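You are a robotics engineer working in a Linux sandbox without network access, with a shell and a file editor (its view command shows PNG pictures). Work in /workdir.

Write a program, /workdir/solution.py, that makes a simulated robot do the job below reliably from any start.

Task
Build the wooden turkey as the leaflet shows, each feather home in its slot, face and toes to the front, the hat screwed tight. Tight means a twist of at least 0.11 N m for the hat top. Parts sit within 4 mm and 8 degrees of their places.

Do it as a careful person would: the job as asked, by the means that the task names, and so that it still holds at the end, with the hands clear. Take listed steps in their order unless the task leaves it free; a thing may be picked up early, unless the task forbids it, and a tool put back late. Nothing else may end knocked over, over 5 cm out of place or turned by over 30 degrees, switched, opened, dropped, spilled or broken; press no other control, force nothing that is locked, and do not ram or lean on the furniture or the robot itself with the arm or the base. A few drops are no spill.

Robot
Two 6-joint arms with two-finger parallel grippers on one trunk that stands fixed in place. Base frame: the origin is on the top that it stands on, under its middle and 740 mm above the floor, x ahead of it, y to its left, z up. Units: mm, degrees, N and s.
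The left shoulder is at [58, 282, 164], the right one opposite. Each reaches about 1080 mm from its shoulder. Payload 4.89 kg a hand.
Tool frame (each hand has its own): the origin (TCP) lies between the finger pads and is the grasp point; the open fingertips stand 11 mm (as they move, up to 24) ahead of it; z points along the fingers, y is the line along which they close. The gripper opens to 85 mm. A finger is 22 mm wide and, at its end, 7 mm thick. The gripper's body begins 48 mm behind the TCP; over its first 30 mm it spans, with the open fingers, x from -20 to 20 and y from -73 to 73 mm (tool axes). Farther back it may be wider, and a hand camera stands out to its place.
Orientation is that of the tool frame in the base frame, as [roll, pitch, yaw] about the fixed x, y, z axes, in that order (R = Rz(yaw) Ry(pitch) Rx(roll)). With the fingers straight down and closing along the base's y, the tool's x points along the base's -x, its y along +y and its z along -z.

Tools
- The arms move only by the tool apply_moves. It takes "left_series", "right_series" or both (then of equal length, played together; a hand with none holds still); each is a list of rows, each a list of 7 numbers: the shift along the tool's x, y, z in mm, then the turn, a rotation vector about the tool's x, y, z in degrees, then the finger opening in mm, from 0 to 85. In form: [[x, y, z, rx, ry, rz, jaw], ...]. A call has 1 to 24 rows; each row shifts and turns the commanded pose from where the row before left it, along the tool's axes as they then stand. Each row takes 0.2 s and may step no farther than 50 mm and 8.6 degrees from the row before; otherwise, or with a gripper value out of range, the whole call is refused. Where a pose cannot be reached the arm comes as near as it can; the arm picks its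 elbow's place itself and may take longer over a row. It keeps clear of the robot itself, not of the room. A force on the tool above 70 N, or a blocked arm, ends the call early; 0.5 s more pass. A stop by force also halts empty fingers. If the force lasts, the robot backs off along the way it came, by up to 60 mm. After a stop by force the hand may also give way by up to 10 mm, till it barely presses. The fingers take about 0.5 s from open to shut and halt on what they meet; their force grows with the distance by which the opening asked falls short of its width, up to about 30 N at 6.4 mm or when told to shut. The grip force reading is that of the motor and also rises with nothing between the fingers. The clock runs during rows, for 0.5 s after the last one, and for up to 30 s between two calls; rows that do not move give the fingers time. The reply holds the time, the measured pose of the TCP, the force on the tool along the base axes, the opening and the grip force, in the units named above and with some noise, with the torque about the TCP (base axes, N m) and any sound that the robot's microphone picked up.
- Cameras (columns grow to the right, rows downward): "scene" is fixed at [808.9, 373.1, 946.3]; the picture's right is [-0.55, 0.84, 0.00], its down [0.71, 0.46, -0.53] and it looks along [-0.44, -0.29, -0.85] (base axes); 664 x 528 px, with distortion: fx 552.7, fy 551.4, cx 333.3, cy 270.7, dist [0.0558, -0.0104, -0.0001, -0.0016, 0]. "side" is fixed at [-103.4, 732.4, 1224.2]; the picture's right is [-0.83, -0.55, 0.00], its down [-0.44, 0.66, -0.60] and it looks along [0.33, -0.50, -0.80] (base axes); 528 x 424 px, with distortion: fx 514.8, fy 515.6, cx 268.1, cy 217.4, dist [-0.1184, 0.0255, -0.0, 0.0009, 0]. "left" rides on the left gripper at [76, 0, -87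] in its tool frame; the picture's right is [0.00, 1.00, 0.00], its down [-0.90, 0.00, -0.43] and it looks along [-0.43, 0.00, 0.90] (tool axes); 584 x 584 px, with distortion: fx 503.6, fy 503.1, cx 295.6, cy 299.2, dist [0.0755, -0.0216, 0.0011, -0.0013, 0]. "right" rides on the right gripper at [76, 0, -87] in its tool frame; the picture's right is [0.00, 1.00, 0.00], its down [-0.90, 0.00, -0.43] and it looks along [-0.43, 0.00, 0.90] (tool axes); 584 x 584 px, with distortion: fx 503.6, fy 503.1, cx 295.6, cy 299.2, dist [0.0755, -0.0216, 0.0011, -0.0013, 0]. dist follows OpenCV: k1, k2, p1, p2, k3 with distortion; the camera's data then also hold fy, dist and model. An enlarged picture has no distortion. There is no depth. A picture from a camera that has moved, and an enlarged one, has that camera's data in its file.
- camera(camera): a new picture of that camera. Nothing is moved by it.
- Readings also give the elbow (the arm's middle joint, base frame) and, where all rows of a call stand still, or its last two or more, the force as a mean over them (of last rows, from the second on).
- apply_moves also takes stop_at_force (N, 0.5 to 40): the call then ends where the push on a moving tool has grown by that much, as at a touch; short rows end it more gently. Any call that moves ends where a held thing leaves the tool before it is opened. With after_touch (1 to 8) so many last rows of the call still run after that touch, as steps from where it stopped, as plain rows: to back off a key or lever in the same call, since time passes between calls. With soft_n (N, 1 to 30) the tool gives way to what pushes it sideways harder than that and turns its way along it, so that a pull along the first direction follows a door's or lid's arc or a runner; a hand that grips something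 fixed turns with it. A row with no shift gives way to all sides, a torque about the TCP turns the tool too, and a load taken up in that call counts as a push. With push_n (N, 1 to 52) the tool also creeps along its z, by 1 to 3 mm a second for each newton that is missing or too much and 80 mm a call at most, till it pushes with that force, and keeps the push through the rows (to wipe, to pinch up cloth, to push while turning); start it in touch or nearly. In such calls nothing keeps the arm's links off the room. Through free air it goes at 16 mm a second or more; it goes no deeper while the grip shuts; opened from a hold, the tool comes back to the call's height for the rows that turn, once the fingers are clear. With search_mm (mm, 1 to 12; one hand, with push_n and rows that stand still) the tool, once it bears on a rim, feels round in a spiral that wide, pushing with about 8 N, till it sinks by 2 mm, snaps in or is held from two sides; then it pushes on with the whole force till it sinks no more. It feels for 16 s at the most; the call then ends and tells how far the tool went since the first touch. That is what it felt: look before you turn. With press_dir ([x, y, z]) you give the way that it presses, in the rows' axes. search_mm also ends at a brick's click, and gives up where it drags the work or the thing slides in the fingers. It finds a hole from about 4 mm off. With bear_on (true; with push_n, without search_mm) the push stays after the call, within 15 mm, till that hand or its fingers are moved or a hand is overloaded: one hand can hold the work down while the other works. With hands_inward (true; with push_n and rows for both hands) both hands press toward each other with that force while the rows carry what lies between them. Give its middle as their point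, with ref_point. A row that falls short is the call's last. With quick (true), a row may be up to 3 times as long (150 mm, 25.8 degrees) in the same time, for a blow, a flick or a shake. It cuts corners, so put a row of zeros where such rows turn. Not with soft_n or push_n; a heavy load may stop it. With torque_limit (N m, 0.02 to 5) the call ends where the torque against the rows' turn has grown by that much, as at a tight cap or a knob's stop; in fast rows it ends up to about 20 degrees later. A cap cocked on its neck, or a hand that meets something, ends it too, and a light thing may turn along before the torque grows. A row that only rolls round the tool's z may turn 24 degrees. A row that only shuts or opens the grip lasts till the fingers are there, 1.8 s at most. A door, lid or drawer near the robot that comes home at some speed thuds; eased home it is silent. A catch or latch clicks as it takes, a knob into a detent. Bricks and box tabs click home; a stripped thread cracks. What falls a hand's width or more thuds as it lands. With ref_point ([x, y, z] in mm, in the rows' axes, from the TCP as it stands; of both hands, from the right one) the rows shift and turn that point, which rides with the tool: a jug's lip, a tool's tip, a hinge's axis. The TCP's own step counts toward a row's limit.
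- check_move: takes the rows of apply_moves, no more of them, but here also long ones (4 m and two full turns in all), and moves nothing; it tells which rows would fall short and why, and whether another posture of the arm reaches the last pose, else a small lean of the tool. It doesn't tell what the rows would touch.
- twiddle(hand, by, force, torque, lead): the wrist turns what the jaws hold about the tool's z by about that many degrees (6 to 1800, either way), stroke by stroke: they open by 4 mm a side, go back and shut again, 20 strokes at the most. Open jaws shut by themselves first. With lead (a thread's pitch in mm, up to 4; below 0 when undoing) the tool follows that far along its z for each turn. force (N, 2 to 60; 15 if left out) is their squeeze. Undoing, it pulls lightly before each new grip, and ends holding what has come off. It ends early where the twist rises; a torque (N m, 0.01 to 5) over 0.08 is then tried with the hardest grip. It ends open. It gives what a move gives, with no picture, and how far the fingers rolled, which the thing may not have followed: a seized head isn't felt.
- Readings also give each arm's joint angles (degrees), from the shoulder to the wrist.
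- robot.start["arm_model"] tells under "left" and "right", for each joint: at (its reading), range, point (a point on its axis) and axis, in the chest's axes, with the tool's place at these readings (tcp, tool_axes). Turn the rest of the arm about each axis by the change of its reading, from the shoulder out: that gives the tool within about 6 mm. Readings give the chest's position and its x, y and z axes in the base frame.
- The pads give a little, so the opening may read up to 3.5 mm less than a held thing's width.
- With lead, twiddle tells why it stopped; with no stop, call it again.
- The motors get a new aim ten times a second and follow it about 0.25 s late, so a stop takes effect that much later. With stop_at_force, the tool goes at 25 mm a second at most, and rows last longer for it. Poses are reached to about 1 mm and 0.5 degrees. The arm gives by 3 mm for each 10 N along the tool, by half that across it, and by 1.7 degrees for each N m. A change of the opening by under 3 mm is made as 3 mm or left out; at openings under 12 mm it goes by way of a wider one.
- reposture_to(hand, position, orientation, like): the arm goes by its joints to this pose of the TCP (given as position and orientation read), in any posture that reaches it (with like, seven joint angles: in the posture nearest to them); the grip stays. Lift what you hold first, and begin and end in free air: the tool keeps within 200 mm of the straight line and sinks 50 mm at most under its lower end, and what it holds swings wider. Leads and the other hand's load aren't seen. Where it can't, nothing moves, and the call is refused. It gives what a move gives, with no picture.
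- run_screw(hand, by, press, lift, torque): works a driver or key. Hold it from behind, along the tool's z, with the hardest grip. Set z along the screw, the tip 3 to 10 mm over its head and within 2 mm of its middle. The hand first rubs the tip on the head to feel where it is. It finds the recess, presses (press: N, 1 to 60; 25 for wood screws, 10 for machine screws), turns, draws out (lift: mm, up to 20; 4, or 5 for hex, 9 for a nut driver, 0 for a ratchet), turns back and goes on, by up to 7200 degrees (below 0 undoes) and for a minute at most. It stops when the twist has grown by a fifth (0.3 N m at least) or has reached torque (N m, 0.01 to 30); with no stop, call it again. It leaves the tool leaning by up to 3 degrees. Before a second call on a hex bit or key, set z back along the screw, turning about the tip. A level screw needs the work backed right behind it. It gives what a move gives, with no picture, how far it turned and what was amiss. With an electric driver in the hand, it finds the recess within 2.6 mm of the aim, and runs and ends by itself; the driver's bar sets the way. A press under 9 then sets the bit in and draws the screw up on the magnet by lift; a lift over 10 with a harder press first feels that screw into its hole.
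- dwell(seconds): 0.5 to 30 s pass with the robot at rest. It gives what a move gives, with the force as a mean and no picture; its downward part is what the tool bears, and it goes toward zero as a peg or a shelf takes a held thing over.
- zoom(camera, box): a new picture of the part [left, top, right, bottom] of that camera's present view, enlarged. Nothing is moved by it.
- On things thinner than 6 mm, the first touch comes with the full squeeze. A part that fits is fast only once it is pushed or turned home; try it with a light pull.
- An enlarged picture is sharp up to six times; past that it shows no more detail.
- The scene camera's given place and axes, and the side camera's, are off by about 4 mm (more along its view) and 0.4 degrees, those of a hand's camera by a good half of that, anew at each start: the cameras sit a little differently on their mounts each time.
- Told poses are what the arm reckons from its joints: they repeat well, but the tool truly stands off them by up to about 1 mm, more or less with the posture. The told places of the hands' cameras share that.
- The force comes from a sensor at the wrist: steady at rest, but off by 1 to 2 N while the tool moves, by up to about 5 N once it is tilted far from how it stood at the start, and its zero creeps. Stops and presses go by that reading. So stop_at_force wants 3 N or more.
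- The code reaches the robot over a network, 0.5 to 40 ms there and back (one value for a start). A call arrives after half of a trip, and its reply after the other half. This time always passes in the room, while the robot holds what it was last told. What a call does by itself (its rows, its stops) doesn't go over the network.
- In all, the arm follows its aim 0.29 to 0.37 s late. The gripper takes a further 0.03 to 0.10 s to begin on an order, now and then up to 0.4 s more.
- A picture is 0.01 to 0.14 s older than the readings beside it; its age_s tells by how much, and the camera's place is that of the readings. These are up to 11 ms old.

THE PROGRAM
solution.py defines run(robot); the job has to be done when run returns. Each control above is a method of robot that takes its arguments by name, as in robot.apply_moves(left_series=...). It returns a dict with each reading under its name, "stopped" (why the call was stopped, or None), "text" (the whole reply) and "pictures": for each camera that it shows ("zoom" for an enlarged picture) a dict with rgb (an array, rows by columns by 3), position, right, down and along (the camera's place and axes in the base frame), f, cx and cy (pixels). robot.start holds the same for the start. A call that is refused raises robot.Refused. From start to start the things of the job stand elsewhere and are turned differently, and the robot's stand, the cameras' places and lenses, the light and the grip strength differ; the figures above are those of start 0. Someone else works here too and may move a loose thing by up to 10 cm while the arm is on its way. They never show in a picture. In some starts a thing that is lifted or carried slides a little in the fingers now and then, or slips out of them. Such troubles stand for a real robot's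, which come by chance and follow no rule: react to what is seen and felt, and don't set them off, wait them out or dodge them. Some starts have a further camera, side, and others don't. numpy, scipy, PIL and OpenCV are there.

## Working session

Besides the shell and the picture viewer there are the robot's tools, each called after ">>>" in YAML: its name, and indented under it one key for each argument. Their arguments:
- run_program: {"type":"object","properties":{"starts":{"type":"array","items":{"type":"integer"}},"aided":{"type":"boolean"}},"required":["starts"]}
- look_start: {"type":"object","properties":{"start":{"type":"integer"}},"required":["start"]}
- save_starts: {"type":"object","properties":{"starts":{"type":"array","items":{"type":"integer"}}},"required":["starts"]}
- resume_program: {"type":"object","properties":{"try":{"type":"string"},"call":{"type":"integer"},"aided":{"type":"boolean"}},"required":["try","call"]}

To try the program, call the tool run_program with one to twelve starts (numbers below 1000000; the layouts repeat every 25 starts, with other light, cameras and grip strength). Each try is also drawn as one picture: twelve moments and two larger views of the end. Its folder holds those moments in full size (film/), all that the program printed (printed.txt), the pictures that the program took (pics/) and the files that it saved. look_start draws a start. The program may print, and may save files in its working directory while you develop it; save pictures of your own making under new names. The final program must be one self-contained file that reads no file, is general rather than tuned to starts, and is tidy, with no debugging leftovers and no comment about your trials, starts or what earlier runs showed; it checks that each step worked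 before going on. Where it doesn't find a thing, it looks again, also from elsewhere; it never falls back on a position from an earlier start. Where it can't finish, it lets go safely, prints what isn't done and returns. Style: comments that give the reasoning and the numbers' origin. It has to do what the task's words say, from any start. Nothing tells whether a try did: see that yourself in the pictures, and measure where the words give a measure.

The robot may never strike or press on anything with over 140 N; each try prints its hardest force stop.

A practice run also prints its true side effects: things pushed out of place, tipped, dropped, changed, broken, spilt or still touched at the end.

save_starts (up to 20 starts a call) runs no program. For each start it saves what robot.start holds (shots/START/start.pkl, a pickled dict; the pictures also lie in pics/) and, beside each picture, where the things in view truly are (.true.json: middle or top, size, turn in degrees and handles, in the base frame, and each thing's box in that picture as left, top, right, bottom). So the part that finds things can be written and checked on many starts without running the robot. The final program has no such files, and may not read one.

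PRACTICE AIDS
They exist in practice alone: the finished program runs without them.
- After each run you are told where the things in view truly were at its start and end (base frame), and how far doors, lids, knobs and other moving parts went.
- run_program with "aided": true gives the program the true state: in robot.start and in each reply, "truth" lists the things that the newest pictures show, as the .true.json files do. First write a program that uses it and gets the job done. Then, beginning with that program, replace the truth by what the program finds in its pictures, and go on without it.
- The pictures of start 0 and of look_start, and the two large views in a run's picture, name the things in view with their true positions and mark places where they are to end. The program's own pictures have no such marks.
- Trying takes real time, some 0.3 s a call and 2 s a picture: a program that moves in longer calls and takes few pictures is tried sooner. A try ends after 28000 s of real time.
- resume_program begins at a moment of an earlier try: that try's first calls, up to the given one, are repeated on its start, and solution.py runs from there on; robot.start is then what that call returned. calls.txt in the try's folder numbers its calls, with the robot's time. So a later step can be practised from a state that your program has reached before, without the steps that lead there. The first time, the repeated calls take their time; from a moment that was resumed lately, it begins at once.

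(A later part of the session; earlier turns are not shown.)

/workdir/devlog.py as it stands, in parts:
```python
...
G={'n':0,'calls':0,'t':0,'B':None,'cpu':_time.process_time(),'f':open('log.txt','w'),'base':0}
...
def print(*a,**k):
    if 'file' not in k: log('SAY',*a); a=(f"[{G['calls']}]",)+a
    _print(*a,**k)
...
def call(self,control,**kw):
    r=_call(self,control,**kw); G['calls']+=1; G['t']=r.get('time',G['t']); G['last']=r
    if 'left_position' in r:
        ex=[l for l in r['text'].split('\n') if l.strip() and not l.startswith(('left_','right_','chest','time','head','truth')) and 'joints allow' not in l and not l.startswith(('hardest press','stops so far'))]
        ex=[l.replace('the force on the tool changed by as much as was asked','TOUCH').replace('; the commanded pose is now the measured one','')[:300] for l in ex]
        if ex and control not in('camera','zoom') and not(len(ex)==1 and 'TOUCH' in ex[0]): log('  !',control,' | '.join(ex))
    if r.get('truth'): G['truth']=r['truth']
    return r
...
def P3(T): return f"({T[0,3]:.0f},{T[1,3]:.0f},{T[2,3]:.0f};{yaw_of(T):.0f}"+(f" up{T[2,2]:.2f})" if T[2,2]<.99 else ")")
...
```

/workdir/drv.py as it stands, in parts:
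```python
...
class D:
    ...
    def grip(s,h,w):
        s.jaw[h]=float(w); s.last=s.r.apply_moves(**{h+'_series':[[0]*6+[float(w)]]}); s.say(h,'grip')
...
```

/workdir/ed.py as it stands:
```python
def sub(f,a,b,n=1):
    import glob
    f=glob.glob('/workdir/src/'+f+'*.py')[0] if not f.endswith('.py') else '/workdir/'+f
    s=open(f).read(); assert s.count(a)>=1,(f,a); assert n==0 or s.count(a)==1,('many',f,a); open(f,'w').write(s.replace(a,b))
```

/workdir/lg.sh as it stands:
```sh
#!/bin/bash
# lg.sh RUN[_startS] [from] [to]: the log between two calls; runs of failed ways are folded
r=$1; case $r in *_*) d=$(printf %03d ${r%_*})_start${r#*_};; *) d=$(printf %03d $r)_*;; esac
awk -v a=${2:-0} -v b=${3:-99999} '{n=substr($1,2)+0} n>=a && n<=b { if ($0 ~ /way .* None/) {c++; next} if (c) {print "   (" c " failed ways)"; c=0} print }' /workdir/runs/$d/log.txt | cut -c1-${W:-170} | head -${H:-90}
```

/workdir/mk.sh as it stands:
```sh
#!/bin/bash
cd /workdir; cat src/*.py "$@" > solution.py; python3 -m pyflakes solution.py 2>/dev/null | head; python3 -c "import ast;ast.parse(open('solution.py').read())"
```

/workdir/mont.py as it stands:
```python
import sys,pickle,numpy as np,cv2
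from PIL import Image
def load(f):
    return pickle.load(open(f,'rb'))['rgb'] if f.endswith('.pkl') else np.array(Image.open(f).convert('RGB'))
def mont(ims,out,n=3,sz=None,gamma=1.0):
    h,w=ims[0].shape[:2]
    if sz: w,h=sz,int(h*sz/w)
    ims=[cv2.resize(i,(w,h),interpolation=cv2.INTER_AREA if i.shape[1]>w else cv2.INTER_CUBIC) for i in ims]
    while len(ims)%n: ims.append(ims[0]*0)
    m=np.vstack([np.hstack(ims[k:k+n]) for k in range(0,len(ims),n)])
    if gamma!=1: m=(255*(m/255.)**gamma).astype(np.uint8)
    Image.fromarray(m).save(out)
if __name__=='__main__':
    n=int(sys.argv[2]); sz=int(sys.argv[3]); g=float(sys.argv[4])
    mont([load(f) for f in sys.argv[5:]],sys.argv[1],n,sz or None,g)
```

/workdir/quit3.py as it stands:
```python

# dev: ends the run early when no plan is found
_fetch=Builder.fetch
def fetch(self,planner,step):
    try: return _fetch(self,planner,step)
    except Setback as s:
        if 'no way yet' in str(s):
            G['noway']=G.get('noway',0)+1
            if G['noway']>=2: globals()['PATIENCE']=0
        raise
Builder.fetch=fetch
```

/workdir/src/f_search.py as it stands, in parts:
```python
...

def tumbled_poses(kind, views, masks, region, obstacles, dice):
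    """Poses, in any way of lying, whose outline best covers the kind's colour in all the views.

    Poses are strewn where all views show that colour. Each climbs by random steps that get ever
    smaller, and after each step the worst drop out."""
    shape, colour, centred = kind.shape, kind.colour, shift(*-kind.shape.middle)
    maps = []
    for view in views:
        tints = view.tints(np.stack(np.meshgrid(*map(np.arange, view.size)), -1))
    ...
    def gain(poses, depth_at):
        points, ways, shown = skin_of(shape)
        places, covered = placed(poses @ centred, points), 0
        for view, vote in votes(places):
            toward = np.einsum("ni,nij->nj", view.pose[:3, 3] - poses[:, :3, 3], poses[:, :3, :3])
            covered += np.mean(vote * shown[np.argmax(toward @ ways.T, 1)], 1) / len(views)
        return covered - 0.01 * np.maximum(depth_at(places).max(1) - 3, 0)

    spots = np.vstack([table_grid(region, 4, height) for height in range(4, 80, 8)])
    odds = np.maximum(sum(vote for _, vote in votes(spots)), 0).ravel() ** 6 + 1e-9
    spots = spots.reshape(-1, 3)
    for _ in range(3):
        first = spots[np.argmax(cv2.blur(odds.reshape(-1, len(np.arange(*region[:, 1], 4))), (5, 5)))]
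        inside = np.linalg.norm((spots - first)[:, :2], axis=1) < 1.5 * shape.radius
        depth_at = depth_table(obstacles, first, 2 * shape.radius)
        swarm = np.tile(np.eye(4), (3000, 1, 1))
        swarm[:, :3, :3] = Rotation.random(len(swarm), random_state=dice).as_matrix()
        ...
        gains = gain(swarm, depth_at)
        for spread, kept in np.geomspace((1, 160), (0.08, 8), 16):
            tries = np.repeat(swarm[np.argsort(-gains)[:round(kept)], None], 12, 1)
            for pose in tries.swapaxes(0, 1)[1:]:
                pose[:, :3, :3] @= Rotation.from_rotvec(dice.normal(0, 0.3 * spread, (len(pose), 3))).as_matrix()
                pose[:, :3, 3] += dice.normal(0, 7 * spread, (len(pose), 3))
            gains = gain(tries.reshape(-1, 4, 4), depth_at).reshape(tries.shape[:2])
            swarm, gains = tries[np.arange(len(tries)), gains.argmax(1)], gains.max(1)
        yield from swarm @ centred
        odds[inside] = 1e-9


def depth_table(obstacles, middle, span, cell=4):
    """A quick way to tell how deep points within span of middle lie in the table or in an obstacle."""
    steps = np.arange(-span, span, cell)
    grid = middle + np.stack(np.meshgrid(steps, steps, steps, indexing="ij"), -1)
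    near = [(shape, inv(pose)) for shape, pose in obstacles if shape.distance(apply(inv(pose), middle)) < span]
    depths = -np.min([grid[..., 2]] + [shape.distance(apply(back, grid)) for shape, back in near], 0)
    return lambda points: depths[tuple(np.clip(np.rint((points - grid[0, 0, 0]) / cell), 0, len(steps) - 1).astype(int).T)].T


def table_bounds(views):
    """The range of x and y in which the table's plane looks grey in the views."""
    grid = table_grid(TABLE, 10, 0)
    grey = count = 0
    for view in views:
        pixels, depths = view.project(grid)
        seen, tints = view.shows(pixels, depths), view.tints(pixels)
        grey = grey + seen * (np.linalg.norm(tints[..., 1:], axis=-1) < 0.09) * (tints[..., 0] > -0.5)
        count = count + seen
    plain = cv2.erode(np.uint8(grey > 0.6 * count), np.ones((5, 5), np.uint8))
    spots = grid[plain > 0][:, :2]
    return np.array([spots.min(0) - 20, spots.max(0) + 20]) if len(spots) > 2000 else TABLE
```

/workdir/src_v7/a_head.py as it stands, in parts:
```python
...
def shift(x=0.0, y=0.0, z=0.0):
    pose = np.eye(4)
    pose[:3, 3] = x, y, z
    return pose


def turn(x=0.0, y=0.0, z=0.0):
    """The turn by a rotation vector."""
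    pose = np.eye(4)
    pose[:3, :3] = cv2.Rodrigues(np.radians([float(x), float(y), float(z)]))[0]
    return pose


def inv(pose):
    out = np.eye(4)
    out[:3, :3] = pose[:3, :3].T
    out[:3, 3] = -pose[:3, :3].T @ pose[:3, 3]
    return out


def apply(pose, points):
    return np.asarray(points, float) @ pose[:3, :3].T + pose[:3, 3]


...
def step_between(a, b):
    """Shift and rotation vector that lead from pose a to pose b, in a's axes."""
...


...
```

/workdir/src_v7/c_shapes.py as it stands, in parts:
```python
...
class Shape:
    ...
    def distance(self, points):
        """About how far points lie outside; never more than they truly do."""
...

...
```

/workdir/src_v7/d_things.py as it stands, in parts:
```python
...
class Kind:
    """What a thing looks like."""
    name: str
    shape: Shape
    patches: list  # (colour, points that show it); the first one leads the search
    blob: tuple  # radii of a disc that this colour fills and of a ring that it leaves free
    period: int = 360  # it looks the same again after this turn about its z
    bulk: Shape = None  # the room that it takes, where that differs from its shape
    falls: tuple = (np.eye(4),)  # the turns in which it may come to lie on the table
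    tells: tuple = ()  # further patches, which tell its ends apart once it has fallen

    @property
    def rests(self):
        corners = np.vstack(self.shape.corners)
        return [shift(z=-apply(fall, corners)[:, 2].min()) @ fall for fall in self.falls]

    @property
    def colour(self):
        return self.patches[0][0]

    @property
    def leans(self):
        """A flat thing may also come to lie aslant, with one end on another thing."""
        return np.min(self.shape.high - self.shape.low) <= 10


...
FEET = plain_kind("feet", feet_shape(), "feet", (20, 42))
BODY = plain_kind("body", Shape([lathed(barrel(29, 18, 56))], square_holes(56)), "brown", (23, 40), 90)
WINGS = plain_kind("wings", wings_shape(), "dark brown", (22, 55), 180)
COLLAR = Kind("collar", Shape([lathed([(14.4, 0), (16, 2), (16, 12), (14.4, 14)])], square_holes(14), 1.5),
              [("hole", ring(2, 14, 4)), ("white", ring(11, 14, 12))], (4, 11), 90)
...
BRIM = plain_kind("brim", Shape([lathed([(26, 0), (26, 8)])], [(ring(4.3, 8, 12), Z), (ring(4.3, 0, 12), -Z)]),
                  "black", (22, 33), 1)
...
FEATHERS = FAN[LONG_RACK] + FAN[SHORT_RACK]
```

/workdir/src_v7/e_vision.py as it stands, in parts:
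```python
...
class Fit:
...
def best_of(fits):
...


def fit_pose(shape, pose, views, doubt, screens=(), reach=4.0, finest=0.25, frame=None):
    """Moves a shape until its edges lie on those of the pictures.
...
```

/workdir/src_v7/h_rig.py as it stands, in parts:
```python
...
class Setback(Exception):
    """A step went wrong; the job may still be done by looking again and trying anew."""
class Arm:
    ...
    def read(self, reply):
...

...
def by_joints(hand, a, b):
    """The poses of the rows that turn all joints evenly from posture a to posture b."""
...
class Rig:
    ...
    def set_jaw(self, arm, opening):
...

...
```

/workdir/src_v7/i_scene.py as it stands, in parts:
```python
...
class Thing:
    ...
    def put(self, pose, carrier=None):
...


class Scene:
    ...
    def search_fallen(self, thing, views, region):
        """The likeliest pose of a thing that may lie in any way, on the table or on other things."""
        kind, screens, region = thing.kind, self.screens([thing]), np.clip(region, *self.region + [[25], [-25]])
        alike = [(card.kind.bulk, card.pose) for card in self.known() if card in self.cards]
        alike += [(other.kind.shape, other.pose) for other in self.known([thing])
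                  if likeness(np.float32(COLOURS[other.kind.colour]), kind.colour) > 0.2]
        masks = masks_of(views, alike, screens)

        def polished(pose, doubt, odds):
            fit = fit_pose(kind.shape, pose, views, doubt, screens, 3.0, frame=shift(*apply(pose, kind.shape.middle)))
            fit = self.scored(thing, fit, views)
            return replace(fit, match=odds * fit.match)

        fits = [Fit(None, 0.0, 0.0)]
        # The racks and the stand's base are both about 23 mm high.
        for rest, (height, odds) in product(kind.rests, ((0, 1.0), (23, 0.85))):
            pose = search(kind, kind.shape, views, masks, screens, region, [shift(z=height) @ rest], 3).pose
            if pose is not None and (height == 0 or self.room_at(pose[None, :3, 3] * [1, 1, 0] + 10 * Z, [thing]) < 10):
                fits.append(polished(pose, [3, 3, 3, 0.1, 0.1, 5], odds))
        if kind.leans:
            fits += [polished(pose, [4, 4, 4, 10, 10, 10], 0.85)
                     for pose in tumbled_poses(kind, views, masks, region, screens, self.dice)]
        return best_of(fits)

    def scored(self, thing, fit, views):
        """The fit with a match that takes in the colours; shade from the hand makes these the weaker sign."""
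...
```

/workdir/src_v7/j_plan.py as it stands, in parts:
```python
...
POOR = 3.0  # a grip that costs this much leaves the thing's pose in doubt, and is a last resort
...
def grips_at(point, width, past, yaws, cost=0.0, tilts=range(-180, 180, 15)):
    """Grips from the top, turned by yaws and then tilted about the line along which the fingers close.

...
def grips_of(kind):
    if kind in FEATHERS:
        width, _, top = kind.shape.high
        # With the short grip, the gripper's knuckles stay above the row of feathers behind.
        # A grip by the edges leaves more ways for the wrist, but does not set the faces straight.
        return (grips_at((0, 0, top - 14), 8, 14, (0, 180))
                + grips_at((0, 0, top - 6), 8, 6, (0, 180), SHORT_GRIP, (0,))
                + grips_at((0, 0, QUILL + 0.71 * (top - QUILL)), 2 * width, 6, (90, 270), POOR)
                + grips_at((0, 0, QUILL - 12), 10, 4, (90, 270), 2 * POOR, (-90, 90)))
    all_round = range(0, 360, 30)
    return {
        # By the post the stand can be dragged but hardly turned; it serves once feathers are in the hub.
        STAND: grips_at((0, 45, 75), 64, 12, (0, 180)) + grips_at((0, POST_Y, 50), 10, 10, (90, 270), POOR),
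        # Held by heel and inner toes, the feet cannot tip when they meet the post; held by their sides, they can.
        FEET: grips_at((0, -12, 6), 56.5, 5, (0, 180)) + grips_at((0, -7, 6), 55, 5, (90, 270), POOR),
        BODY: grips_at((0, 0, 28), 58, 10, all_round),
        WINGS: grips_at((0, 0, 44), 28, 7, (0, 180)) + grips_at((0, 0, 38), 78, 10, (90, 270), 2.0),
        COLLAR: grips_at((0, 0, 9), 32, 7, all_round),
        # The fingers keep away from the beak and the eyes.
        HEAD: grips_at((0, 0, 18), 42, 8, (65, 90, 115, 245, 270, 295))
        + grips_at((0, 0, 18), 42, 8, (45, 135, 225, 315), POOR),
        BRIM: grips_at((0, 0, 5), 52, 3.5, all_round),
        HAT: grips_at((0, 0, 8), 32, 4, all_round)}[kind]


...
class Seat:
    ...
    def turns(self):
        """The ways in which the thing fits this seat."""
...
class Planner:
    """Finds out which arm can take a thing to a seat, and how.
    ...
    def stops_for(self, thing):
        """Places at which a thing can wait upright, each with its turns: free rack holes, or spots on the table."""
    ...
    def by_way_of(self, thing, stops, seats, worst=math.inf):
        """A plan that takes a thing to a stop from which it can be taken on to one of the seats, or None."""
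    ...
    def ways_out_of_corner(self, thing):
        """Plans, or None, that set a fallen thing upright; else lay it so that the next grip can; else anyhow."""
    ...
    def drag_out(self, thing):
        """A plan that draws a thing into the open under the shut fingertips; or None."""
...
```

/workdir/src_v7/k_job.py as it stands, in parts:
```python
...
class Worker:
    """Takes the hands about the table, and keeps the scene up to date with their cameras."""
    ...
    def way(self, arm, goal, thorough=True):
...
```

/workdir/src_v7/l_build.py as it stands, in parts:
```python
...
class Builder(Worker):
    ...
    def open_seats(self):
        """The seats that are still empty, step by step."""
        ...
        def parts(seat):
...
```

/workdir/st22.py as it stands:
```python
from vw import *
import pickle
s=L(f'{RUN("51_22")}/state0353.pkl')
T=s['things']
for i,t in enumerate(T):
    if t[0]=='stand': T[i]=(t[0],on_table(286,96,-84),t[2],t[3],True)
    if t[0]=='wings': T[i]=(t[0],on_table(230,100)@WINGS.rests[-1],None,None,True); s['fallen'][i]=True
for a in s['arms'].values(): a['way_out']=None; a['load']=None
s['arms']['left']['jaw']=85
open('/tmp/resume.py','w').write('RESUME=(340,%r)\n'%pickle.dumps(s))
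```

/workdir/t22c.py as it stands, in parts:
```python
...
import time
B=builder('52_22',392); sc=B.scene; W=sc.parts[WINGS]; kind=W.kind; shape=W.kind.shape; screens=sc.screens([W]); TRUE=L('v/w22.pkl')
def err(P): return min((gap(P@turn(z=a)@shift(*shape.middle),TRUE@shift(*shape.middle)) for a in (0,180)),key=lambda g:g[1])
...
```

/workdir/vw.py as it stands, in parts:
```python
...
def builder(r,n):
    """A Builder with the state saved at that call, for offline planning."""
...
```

```bash
cd /workdir && python3 - <<'EOF'
from ed import sub
s=open('src/f_search.py').read()
a=s.index('def depth_table'); b=s.index('def table_bounds')
s=s[:a]+s[b:]
a=s.index('def tumbled_poses')
s=s[:a]+'''def depth_table(obstacles, middle, span, cell=4):
    """A quick way to tell how deep points within span of middle lie in the table or in an obstacle."""
    steps = np.arange(-span, span, cell)
    grid = middle + np.stack(np.meshgrid(steps, steps, steps, indexing="ij"), -1)
    near = [(shape, inv(pose)) for shape, pose in obstacles if shape.distance(apply(inv(pose), middle)) < span]
    depths = -np.min([grid[..., 2]] + [shape.distance(apply(back, grid)) for shape, back in near], 0)

    def depth_at(points):
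        cells = np.clip(np.rint((points - grid[0, 0, 0]) / cell), 0, len(steps) - 1).astype(int)
        return depths[tuple(np.moveaxis(cells, -1, 0))]

    return depth_at


'''+s[a:]
open('src/f_search.py','w').write(s)
sub('f_','''        yield from swarm @ centred
''','''        for pose in swarm:
            # Of a part that is the same on both faces, the upper face is taken for the top.
            yield pose @ turn(y=180 * (pose[2, 2] < 0 and kind in (FEET, BODY, BRIM))) @ centred
''')
sub('f_','for height in range(4, 80, 8)','for height in range(4, 130, 8)')
sub('d_t','''
    @property
    def leans(self):
        """A flat thing may also come to lie aslant, with one end on another thing."""
        return np.min(self.shape.high - self.shape.low) <= 10
''','')
sub('i_','''        def polished(pose, doubt, odds):
            fit = fit_pose(kind.shape, pose, views, doubt, screens, 3.0, frame=shift(*apply(pose, kind.shape.middle)))
            fit = self.scored(thing, fit, views)
            return replace(fit, match=odds * fit.match)

        fits = [Fit(None, 0.0, 0.0)]
''','''        def polished(pose, doubt, odds):
            middle = shift(*apply(pose, kind.shape.middle))
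            fit = self.scored(thing, fit_pose(kind.shape, pose, views, doubt, screens, doubt[0], frame=middle), views)
            return replace(fit, match=odds * fit.match)

        fits = []
''')
sub('i_','''        if kind.leans:
            fits += [polished(pose, [4, 4, 4, 10, 10, 10], 0.85)
                     for pose in tumbled_poses(kind, views, masks, region, screens, self.dice)]
        return best_of(fits)
''','''        # It may also lie aslant. The white collar does not stand out from the table enough to be found by colour.
        aslant = [fit.pose for fit in fits]
        if kind is not COLLAR:
            aslant += tumbled_poses(kind, views, masks, region, screens, self.dice)
        return best_of([Fit(None, 0.0, 0.0), *fits, *(polished(pose, [6, 6, 6, 15, 15, 15], 0.8) for pose in aslant)])
''')
sub('j_','''        WINGS: grips_at((0, 0, 44), 28, 7, (0, 180)) + grips_at((0, 0, 38), 78, 10, (90, 270), 2.0),
''','''        # Wings that have fallen against something may offer no more than the rim of one plate.
        WINGS: grips_at((0, 0, 44), 28, 7, (0, 180)) + grips_at((0, 0, 38), 78, 10, (90, 270), 2.0)
        + [grip for x, y in product((-35, 35), (-12, 12)) for grip in grips_at((x, y, 18), 8, 6, (90, 270), POOR)],
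''')
EOF
cat > t22d.py <<'EOF'
from why import *
import time
B=builder('52_22',392); sc=B.scene; W=sc.parts[WINGS]; W.put(L('v/w22.pkl')); W.fallen=True
P=Planner(sc,B.arms); step=B.open_seats()[0]
def sh(p): return None if p is None else f"{p.arm.hand} w{p.grip.width} pt{p.grip.point} open {p.opening} cost {p.cost:.1f} toolz {(W.pose@p.grip.tool)[:3,2]} seat {p.seat.pose[:3,3]} up {p.seat.pose[2,2]:.2f}"
t0=time.time()
for worst in (POOR,math.inf): print(sh(P.by_way_of(W,P.stops_for(W),step[0].turns(),worst)),time.time()-t0)
for p in P.ways_out_of_corner(W): print(sh(p),round(time.time()-t0))
print('drag',sh(P.drag_out(W)),time.time()-t0)
EOF
python3 t22d.py
```

```text
left w8 pt(35, -12, 18) open 28 cost 6.1 toolz [-0.18  0.46 -0.87] seat [505.  65.   0.] up 1.00 8.69155740737915
left w8 pt(35, -12, 18) open 28 cost 6.1 toolz [-0.18  0.46 -0.87] seat [505.  65.   0.] up 1.00 16.100709676742554
left w8 pt(35, -12, 18) open 28 cost 6.1 toolz [-0.18  0.46 -0.87] seat [505.  65.   0.] up 1.00 17
left w8 pt(35, -12, 18) open 28 cost 6.1 toolz [-0.18  0.46 -0.87] seat [ 295. -320.    0.] up 1.00 18
left w8 pt(35, -12, 18) open 28 cost 5.9 toolz [-0.18  0.46 -0.87] seat [120. 135.   0.] up 1.00 19
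left w8 pt(35, -12, 18) open 28 cost 6.1 toolz [-0.18  0.46 -0.87] seat [ 190. -215.    0.] up 1.00 20
left w8 pt(35, -12, 18) open 28 cost 6.0 toolz [-0.18  0.46 -0.87] seat [-20. 170.   0.] up 1.00 21
left w8 pt(35, -12, 18) open 28 cost 6.0 toolz [-0.18  0.46 -0.87] seat [ -20. -215.    0.] up 1.00 23
None 35
None 36
right w8 pt(-35, -12, 18) open 28 cost 14.4 toolz [ 0.72 -0.32 -0.62] seat [505.  65.  48.] up -1.00 37
None 37
right w8 pt(-35, -12, 18) open 28 cost 14.6 toolz [ 0.72 -0.32 -0.62] seat [ 295. -320.   48.] up -1.00 38
None 38
None 39
None 39
None 39
drag left w0 pt[212.75  97.2   72.76] open 0 cost 1.3 toolz [-0. -0. -1.] seat [136.59 121.8   28.5 ] up 0.33 39.50957369804382
```

```bash
cd /workdir && sed -i 's/on_table(286,96,-84),t\[2\],t\[3\],True/on_table(306.5,92.5,-89.8),t[2],t[3],False/' st22.py && python3 st22.py && cp /tmp/resume.py resume22.py && ./mk.sh resume22.py devlog.py quit3.py
```

```text
(no output)
```

>>> resume_program:
  try: "050_start22"
  call: 340

```text
start 22: the program ran to its end; ended at 1055 s after 186 calls; force stops 0; side effects: none; picture: runs/053_start22/film.png
truly, at the start (base frame, mm): turkey stand middle [305.0, 92.0, 81.0], turned -89.0 degrees; red feather middle [287.0, 314.0, 75.0], turned -100.0 degrees; orange feather middle [317.0, 479.0, 75.0], turned -100.0 degrees; yellow feather middle [365.0, 385.0, 75.0], turned -100.0 degrees; green feather middle [297.0, 369.0, 75.0], turned -100.0 degrees; yellow feather middle [355.0, 330.0, 75.0], turned -100.0 degrees; orange feather middle [307.0, 424.0, 75.0], turned -100.0 degrees; red feather middle [375.0, 441.0, 75.0], turned -100.0 degrees; purple feather middle [379.0, -153.0, 51.0], turned -99.0 degrees; cream feather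 middle [319.0, -119.0, 51.0], turned -99.0 degrees; blue feather middle [386.0, -105.0, 51.0], turned -99.0 degrees; blue feather middle [327.0, -72.0, 51.0], turned -99.0 degrees; cream feather middle [371.0, -200.0, 51.0], turned -99.0 degrees; purple feather middle [312.0, -166.0, 51.0], turned -99.0 degrees; orange feet middle [334.0, -379.0, 5.0], turned -82.0 degrees; turkey body middle [161.0, -55.0, 28.0], turned 1.0 degrees
truly, at the end (base frame, mm): turkey stand middle [302.0, 90.0, 81.0], turned -89.0 degrees; red feather middle [367.0, -3.0, 87.0], turned 91.0 degrees; orange feather middle [367.0, 23.0, 113.0], turned 91.0 degrees; yellow feather middle [366.0, 55.0, 129.0], turned 91.0 degrees; green feather middle [365.0, 92.0, 136.0], turned -89.0 degrees; yellow feather middle [364.0, 129.0, 129.0], turned -89.0 degrees; orange feather middle [363.0, 161.0, 113.0], turned -89.0 degrees; red feather middle [363.0, 186.0, 87.0], turned -89.0 degrees; purple feather middle [328.0, 157.0, 84.0], turned -89.0 degrees; cream feather middle [328.0, 134.0, 102.0], turned -89.0 degrees; blue feather middle [329.0, 106.0, 111.0], turned -89.0 degrees; blue feather middle [330.0, 76.0, 111.0], turned -89.0 degrees; cream feather middle [330.0, 48.0, 102.0], turned -89.0 degrees; purple feather middle [331.0, 25.0, 84.0], turned -89.0 degrees; orange feet middle [246.0, 89.0, 25.0], turned -88.0 degrees; turkey body middle [260.0, 90.0, 58.0], turned 1.0 degrees
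[405] Trying again: the collar is not where it was.
[524] The turkey is built and its hat is tight.
```

```bash
cd /workdir && ./lg.sh 53_22 340 420
```

```text
[340 0s] LOOK FOR wings
[343 474s]  FALLEN wings 0.33 (182,119,42;51 up-0.25) views 2
[346 488s]  FALLEN wings 0.41 (186,122,28;-127 up0.32) views 4
[349 518s]  FALLEN wings 0.35 (186,123,29;-128 up0.31) views 6
[349 518s]   looked: missing False (186,123,30;-128 up0.31)
[349 518s] PICK wings left (186,123,30;-128 up0.31) for None grip cost 5.2 w 8 open 28 cpu 77
[352 554s]   follow wings True 0.78 n213 s0.57 [-0.  -0.  -0.1]
[354 555s]   follow wings True 0.80 n201 s0.57 [ 0.1 -0.  -0. ]
[355 559s]   feel short 0.6 F [ 0.   0.2 -1.5]
[356 560s]   jaw 0 -> 8.0 twist before -0.02
[357 562s]   way left 4 0.8s
[361 573s]   sight thing 0.47 n268 [ 0.9 -0.1  0.   0.  -0.  -0. ] tip 0.9
[364 574s]   sight thing 0.47 n268 [ 0. -0.  0.  0. -0.  0.] tip 0.0
[366 577s]   feel short 5.1 F [-0.8  2.7  2.6]
[366 577s]   sink None to 0: 1.3
[367 578s]   jaw 14 -> 13.6 twist before -0.01
[368 580s] LOOK FOR wings
[371 582s]  FALLEN wings 0.69 (503,66,-3;2) views 2
[374 602s]  FALLEN wings 0.59 (503,66,2;-178) views 4
[377 628s]  FALLEN wings 0.48 (503,66,1;2) views 6
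[377 628s]   looked: missing False (503,66,0;2)
[377 628s] PICK wings right (503,66,0;2) for wings grip cost 0.0 w 28 open 48 cpu 147
[379 660s]   follow wings True 0.67 n248 s0.55 [ 1.  -0.6  0.2]
[381 662s]   follow wings True 0.72 n260 s0.56 [ 0.4 -0.   0.1]
[382 664s]   feel short 0.6 F [0.6 0.8 1. ]
[383 665s]   jaw 0 -> 28.0 twist before 0.01
[387 672s]   show other 0.47 n136 [ 0.7 -0.   0.1 -0.   0.  -0. ] tip 0.7
[387 672s]   SHOWN [ 0.4 -0.  -0.5 -0.   0.2 -0. ]
[387 672s]   way right 4 0.3s
[389 677s]   follow stand True 0.68 n160 s0.44 [-0.8  0.6  0.2]
[390 677s]   sight thing 0.51 n335 [ 0.5  0.3  0.  -0.   0.  -0.4] tip 0.6
[392 679s]   follow stand True 0.66 n152 s0.43 [ 0.1  0.4 -0. ]
[393 679s]   sight thing 0.52 n334 [ 0.1 -0.4  0.  -0.   0.   0. ] tip 0.4
[395 682s]   feel short 42.4 F [ 2.2 -2.5 -1.2]
[396 698s]   ! apply_moves the right tool went since the first touch: [-0.5, -1.1, 0.0] | stopped in row 2 (right hand): it sank and bears again, or is held from two side
[396 698s]   sink wings to 12: 8.4
[397 699s]   jaw 34 -> 33.9 twist before 0.01
[399 701s]   follow stand True 0.72 n294 s0.51 [ 0.8 -1.4 -0. ]
[400 701s]   in seat wings 0.49 n464 [ 1.   0.4 -2.   0.1 -1.5 -1. ]
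[400 701s] PICK collar left (435,224,0;38) for collar grip cost 0.0 w 32 open 52 cpu 151
[400 701s]   way right 4 0.4s
[403 712s]   follow collar True 0.77 n132 s0.63 [0.6 0.1 4.6]
[405 714s]  search collar 0.00  views 1
[405 714s]   follow collar False 0.02 n119 s0.01 [0. 0. 0.]
[405 714s] SAY Trying again: the collar is not where it was.
[406 716s] LOOK FOR collar
[409 718s]  search collar 0.58 (459,158,-0;133) views 2
[409 718s]   follow collar True 0.74 n252 s0.66 [-26.5 -65.3  91.2]
[409 718s]   looked: missing False (459,158,0;133)
[409 718s] PICK collar right (459,158,0;133) for collar grip cost 0.0 w 32 open 52 cpu 153
[412 728s]   follow collar True 0.82 n133 s0.63 [-0.1 -0.7 -0. ]
[414 730s]   follow collar True 0.75 n132 s0.58 [0.  0.2 0. ]
[415 732s]   feel short 0.6 F [0.5 0.3 1.1]
[416 733s]   jaw 0 -> 31.5 twist before 0.01
[419 738s]   follow stand True 0.69 n311 s0.53 [-0.2 -0.5  0. ]
[420 738s]   sight thing 0.66 n204 [ 0.1  0.2 -0.   0.  -0.   0.1] tip 0.2
```

View /workdir/runs/053_start22/film.png

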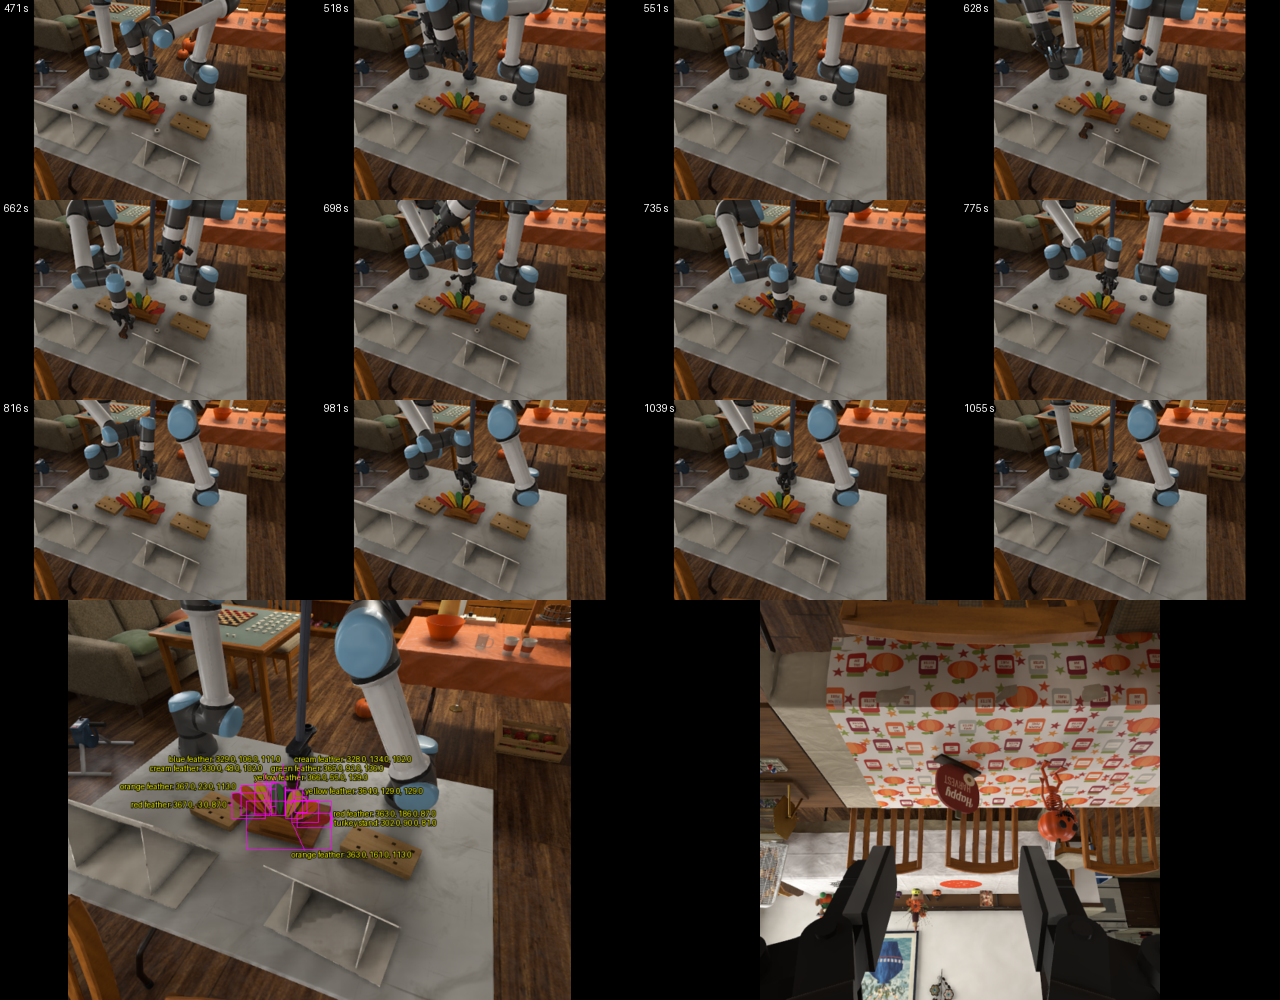

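```bash
cd /workdir && cat > ends.py <<'EOF'
import sys,glob,cv2,numpy as np
from mont import *
ims=[]
for r in sys.argv[1:]:
    for d in sorted(glob.glob(f'/workdir/runs/{int(r):03d}_*')):
        f=sorted(glob.glob(d+'/pics/*_zoom.png'),key=lambda f:int(f.split('/')[-1].split('_')[0]))[-1]
        im=load(f); h,w=im.shape[:2]; im=np.ascontiguousarray(im[h//7:h-h//7,w//7:w-w//7]); im=cv2.resize(im,(500,500),interpolation=cv2.INTER_CUBIC); cv2.putText(im,d.split('/')[-1],(4,22),0,0.7,(255,0,0),2); ims.append(im)
mont(ims,'v/a.png',4 if len(ims)>6 else 3,450 if len(ims)>6 else 500,0.8)
EOF
python3 ends.py 50 53
```

```text
(no output)
```

View /workdir/v/a.png

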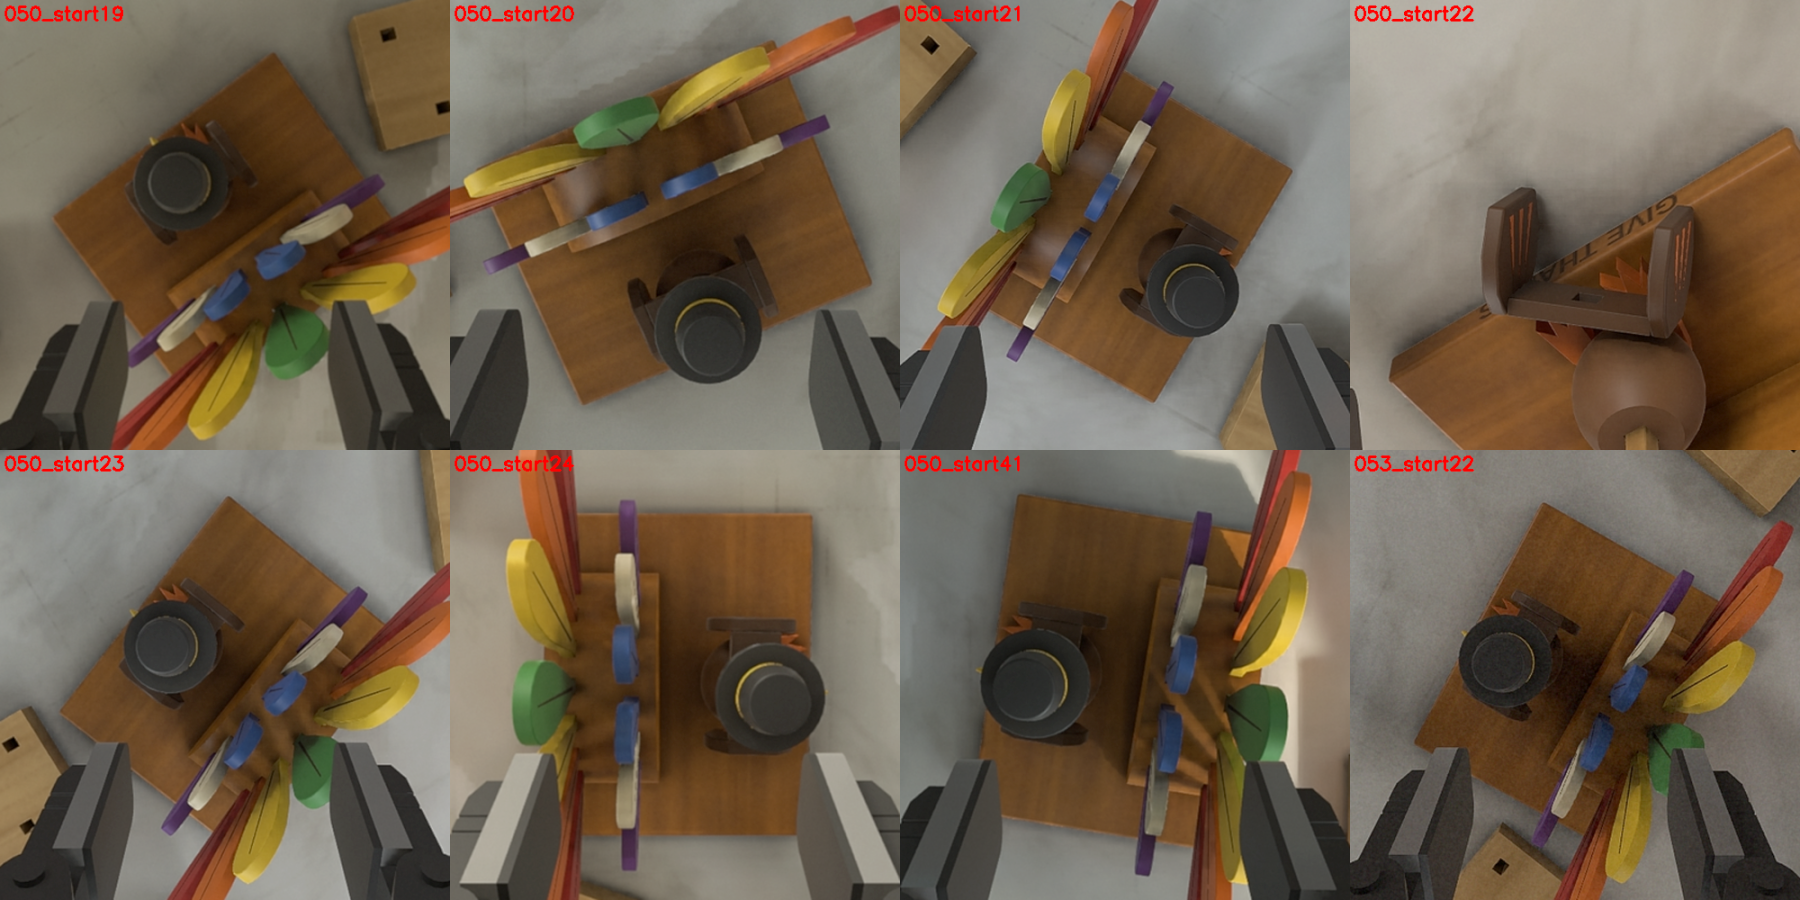

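```bash
cd /workdir && sed -n 1,125p src/h_rig.py
```

```text
# ---------------------------------------------------------------- the robot

ROW_SHIFT, ROW_TURN = 46.0, 8.2  # a little under what one row may step
TOUCH = 5.0  # N; above the force reading's error in motion, and too little to shift the stand
PUSH = 8.0  # N; enough for the friction in a seat; the stand slides from about 11 N sideways
OPEN = 85


class Setback(Exception):
    """A step went wrong; the job may still be done by looking again and trying anew."""


class Arm:
    def __init__(self, hand, reply):
        self.hand = hand
        self.read(reply)
        self.jaw = OPEN  # the commanded opening
        view = View.of(reply["pictures"][hand])
        self.mount = inv(self.pose) @ view.pose  # its camera in the tool frame, as told
        self.f, self.centre, self.size = view.f, view.centre, view.size.min()
        self.lens = np.eye(4)  # from the camera's told pose to its true one
        self.white = np.log(np.full(3, 170.0))  # the table's colour as that camera saw it last
        self.load = None  # the thing in the fingers
        self.load_width = 0.0
        self.tries = 0  # how often it has tried to put in its load
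        self.misses = []  # the poses at which it has failed to take hold since it last did
        self.unsure = False  # the load may not sit in the fingers as it was last measured
        self.trail = deque(maxlen=10)  # the last postures that it has come by
        self.way_out = None  # in a tight place: the direction out of it, and a pose that is clear

    def read(self, reply):
        self.pose = shift(*reply[f"{self.hand}_position"])
        self.pose[:3, :3] = Rotation.from_euler("xyz", reply[f"{self.hand}_orientation"], degrees=True).as_matrix()
        self.joints = np.delete(reply[f"{self.hand}_joint angles"], 2)
        self.width = reply[f"{self.hand}_grip_width"]
        self.force = np.array(reply[f"{self.hand}_contact_force"])
        self.twist = -np.dot(reply[f"{self.hand}_torque"], self.pose[:3, 2])  # against a roll about z

    @property
    def balls(self):
        return robot_balls(self.hand, self.joints)[0][0]

    @property
    def opening(self):
        return int(np.clip(round(self.width), 0, OPEN))


def straight(a, b, row_shift=ROW_SHIFT, row_turn=ROW_TURN):
    """The poses of the rows on the straight way from a to b."""
    step = step_between(a, b)
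    count = math.ceil(max(np.linalg.norm(step[:3]) / row_shift, np.linalg.norm(step[3:]) / row_turn, 1))
    return [a @ stepped(step * (row + 1) / count) for row in range(count)]


def by_joints(hand, a, b):
    """The poses of the rows that turn all joints evenly from posture a to posture b."""
    fine = forward(hand, np.linspace(a, b, 200))[1]
    moves = np.linalg.norm(np.diff(fine[:, :3, 3], axis=0), axis=1) / ROW_SHIFT
    turns = np.degrees(np.diff(fine[:, :3, :3], axis=0).reshape(-1, 9))
    done = np.r_[0, np.cumsum(np.maximum(moves, np.linalg.norm(turns, axis=1) / math.sqrt(2) / ROW_TURN) + 1e-6)]
    shares = np.interp(np.linspace(0, done[-1], math.ceil(done[-1]) + 1), done, np.linspace(0, 1, 200))
    return list(forward(hand, a + np.outer(shares[1:], b - a))[1])


class Rig:
    """The robot's controls, in terms of poses and views."""

    def __init__(self, robot):
        self.robot = robot
        self.arms = {hand: Arm(hand, robot.start) for hand in HANDS}

    def call(self, control, **arguments):
        try:
            reply = getattr(self.robot, control)(**arguments)
        except self.robot.Refused as refusal:
            raise Setback(f"{control} was refused: {refusal}") from None
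        if "left_position" in reply:
            for arm in self.arms.values():
                arm.read(reply)
        return reply

    def follow(self, arm, poses, **options):
        """Moves through the poses, one row each. Returns why it stopped early, or None.

        The rows are reckoned from the measured pose, so each call also makes up for the last one's error."""
        rows = [[*map(float, step_between(a, b)), float(arm.jaw)] for a, b in zip([arm.pose, *poses], poses)]
        for first in range(0, len(rows), 24):
            reply = self.call("apply_moves", **{f"{arm.hand}_series": rows[first:first + 24]}, **options)
            if reply["stopped"]:
                return reply["stopped"]
        return None

    def move(self, arm, poses):
        """Moves through free air, and makes sure that the hand got there."""
        stopped = self.follow(arm, [*poses, poses[-1]])
        distance, angle = gap(poses[-1], arm.pose)
        if stopped or distance > 15 or angle > 5:
            raise Setback(f"the {arm.hand} arm did not get through: {stopped or 'it fell short'}")

    def glide(self, arm, pose, row_shift=20.0):
        self.move(arm, straight(arm.pose, pose, row_shift, 5.0))

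    def feel(self, arm, pose, force=TOUCH, start=None):
        """Goes straight toward a pose, from start if given, till it touches. Returns how far short it ends."""
        poses = straight(arm.pose, pose, 5.0, 2.0) if start is None else [start, *straight(start, pose, 5.0, 2.0)]
        self.follow(arm, poses, stop_at_force=force)
        return gap(arm.pose, pose)[0]

    def press(self, arm, poses, out, **options):
        """Moves through the poses while it presses against the direction out."""
        self.follow(arm, poses, push_n=PUSH, press_dir=[float(value) for value in -out @ arm.pose[:3, :3]], **options)

    def set_jaw(self, arm, opening):
        arm.jaw = int(np.clip(opening, 0, OPEN))
        self.follow(arm, [arm.pose])

    def twiddle(self, arm, by, torque, lead):
        self.call("twiddle", hand=arm.hand, by=by, torque=torque, lead=lead)
        arm.jaw = arm.opening

    def holds_twist(self, arm, torque):
        """Grips what is between the open fingers, and tells whether it bears that twist at rest."""
        opening = arm.jaw
```

```bash
cd /workdir && cat > drop2.py <<'EOF'

# dev: lets things drop somewhere on the carry
_go=Worker.go
def go(self,arm,way):
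    r=G.setdefault('dice',np.random.default_rng(int(abs(self.rig.robot.start['pictures']['left']['f']*1000))+DROP_SEED)); done=G.setdefault('dropped',set()); t=arm.load
    if t is None or t in done: return _go(self,arm,way)
    done.add(t)
    if r.random()>(P_FEATHER if t.kind in FEATHERS else P_PART): return _go(self,arm,way)
    poses=[]
    for a,b in zip(way,way[1:]): poses+=poses[-1:]*2+by_joints(arm.hand,a,b)
    k=int(r.integers(0,min(len(poses),12))); poses=(poses+poses[-1:]*3)[:k+3]
    rows=[[*map(float,step_between(p0,p1)),0. if i<k else min(85.,arm.width+10)] for i,(p0,p1) in enumerate(zip([arm.pose]+poses,poses))]
    self.rig.call('apply_moves',**{arm.hand+'_series':rows}); self.rig.set_jaw(arm,0)
    raise Setback(f'DEV DROP of the {t.kind.name} at row {k} {P3(poses[k])}')
Worker.go=go
P_FEATHER,P_PART,DROP_SEED=0.15,0.5,0
EOF
./mk.sh devlog.py drop2.py; sed -i "s/G\['noway'\]>=2/G['noway']>=4/" quit3.py; ./mk.sh devlog.py drop2.py quit3.py
```

```text
(no output)
```

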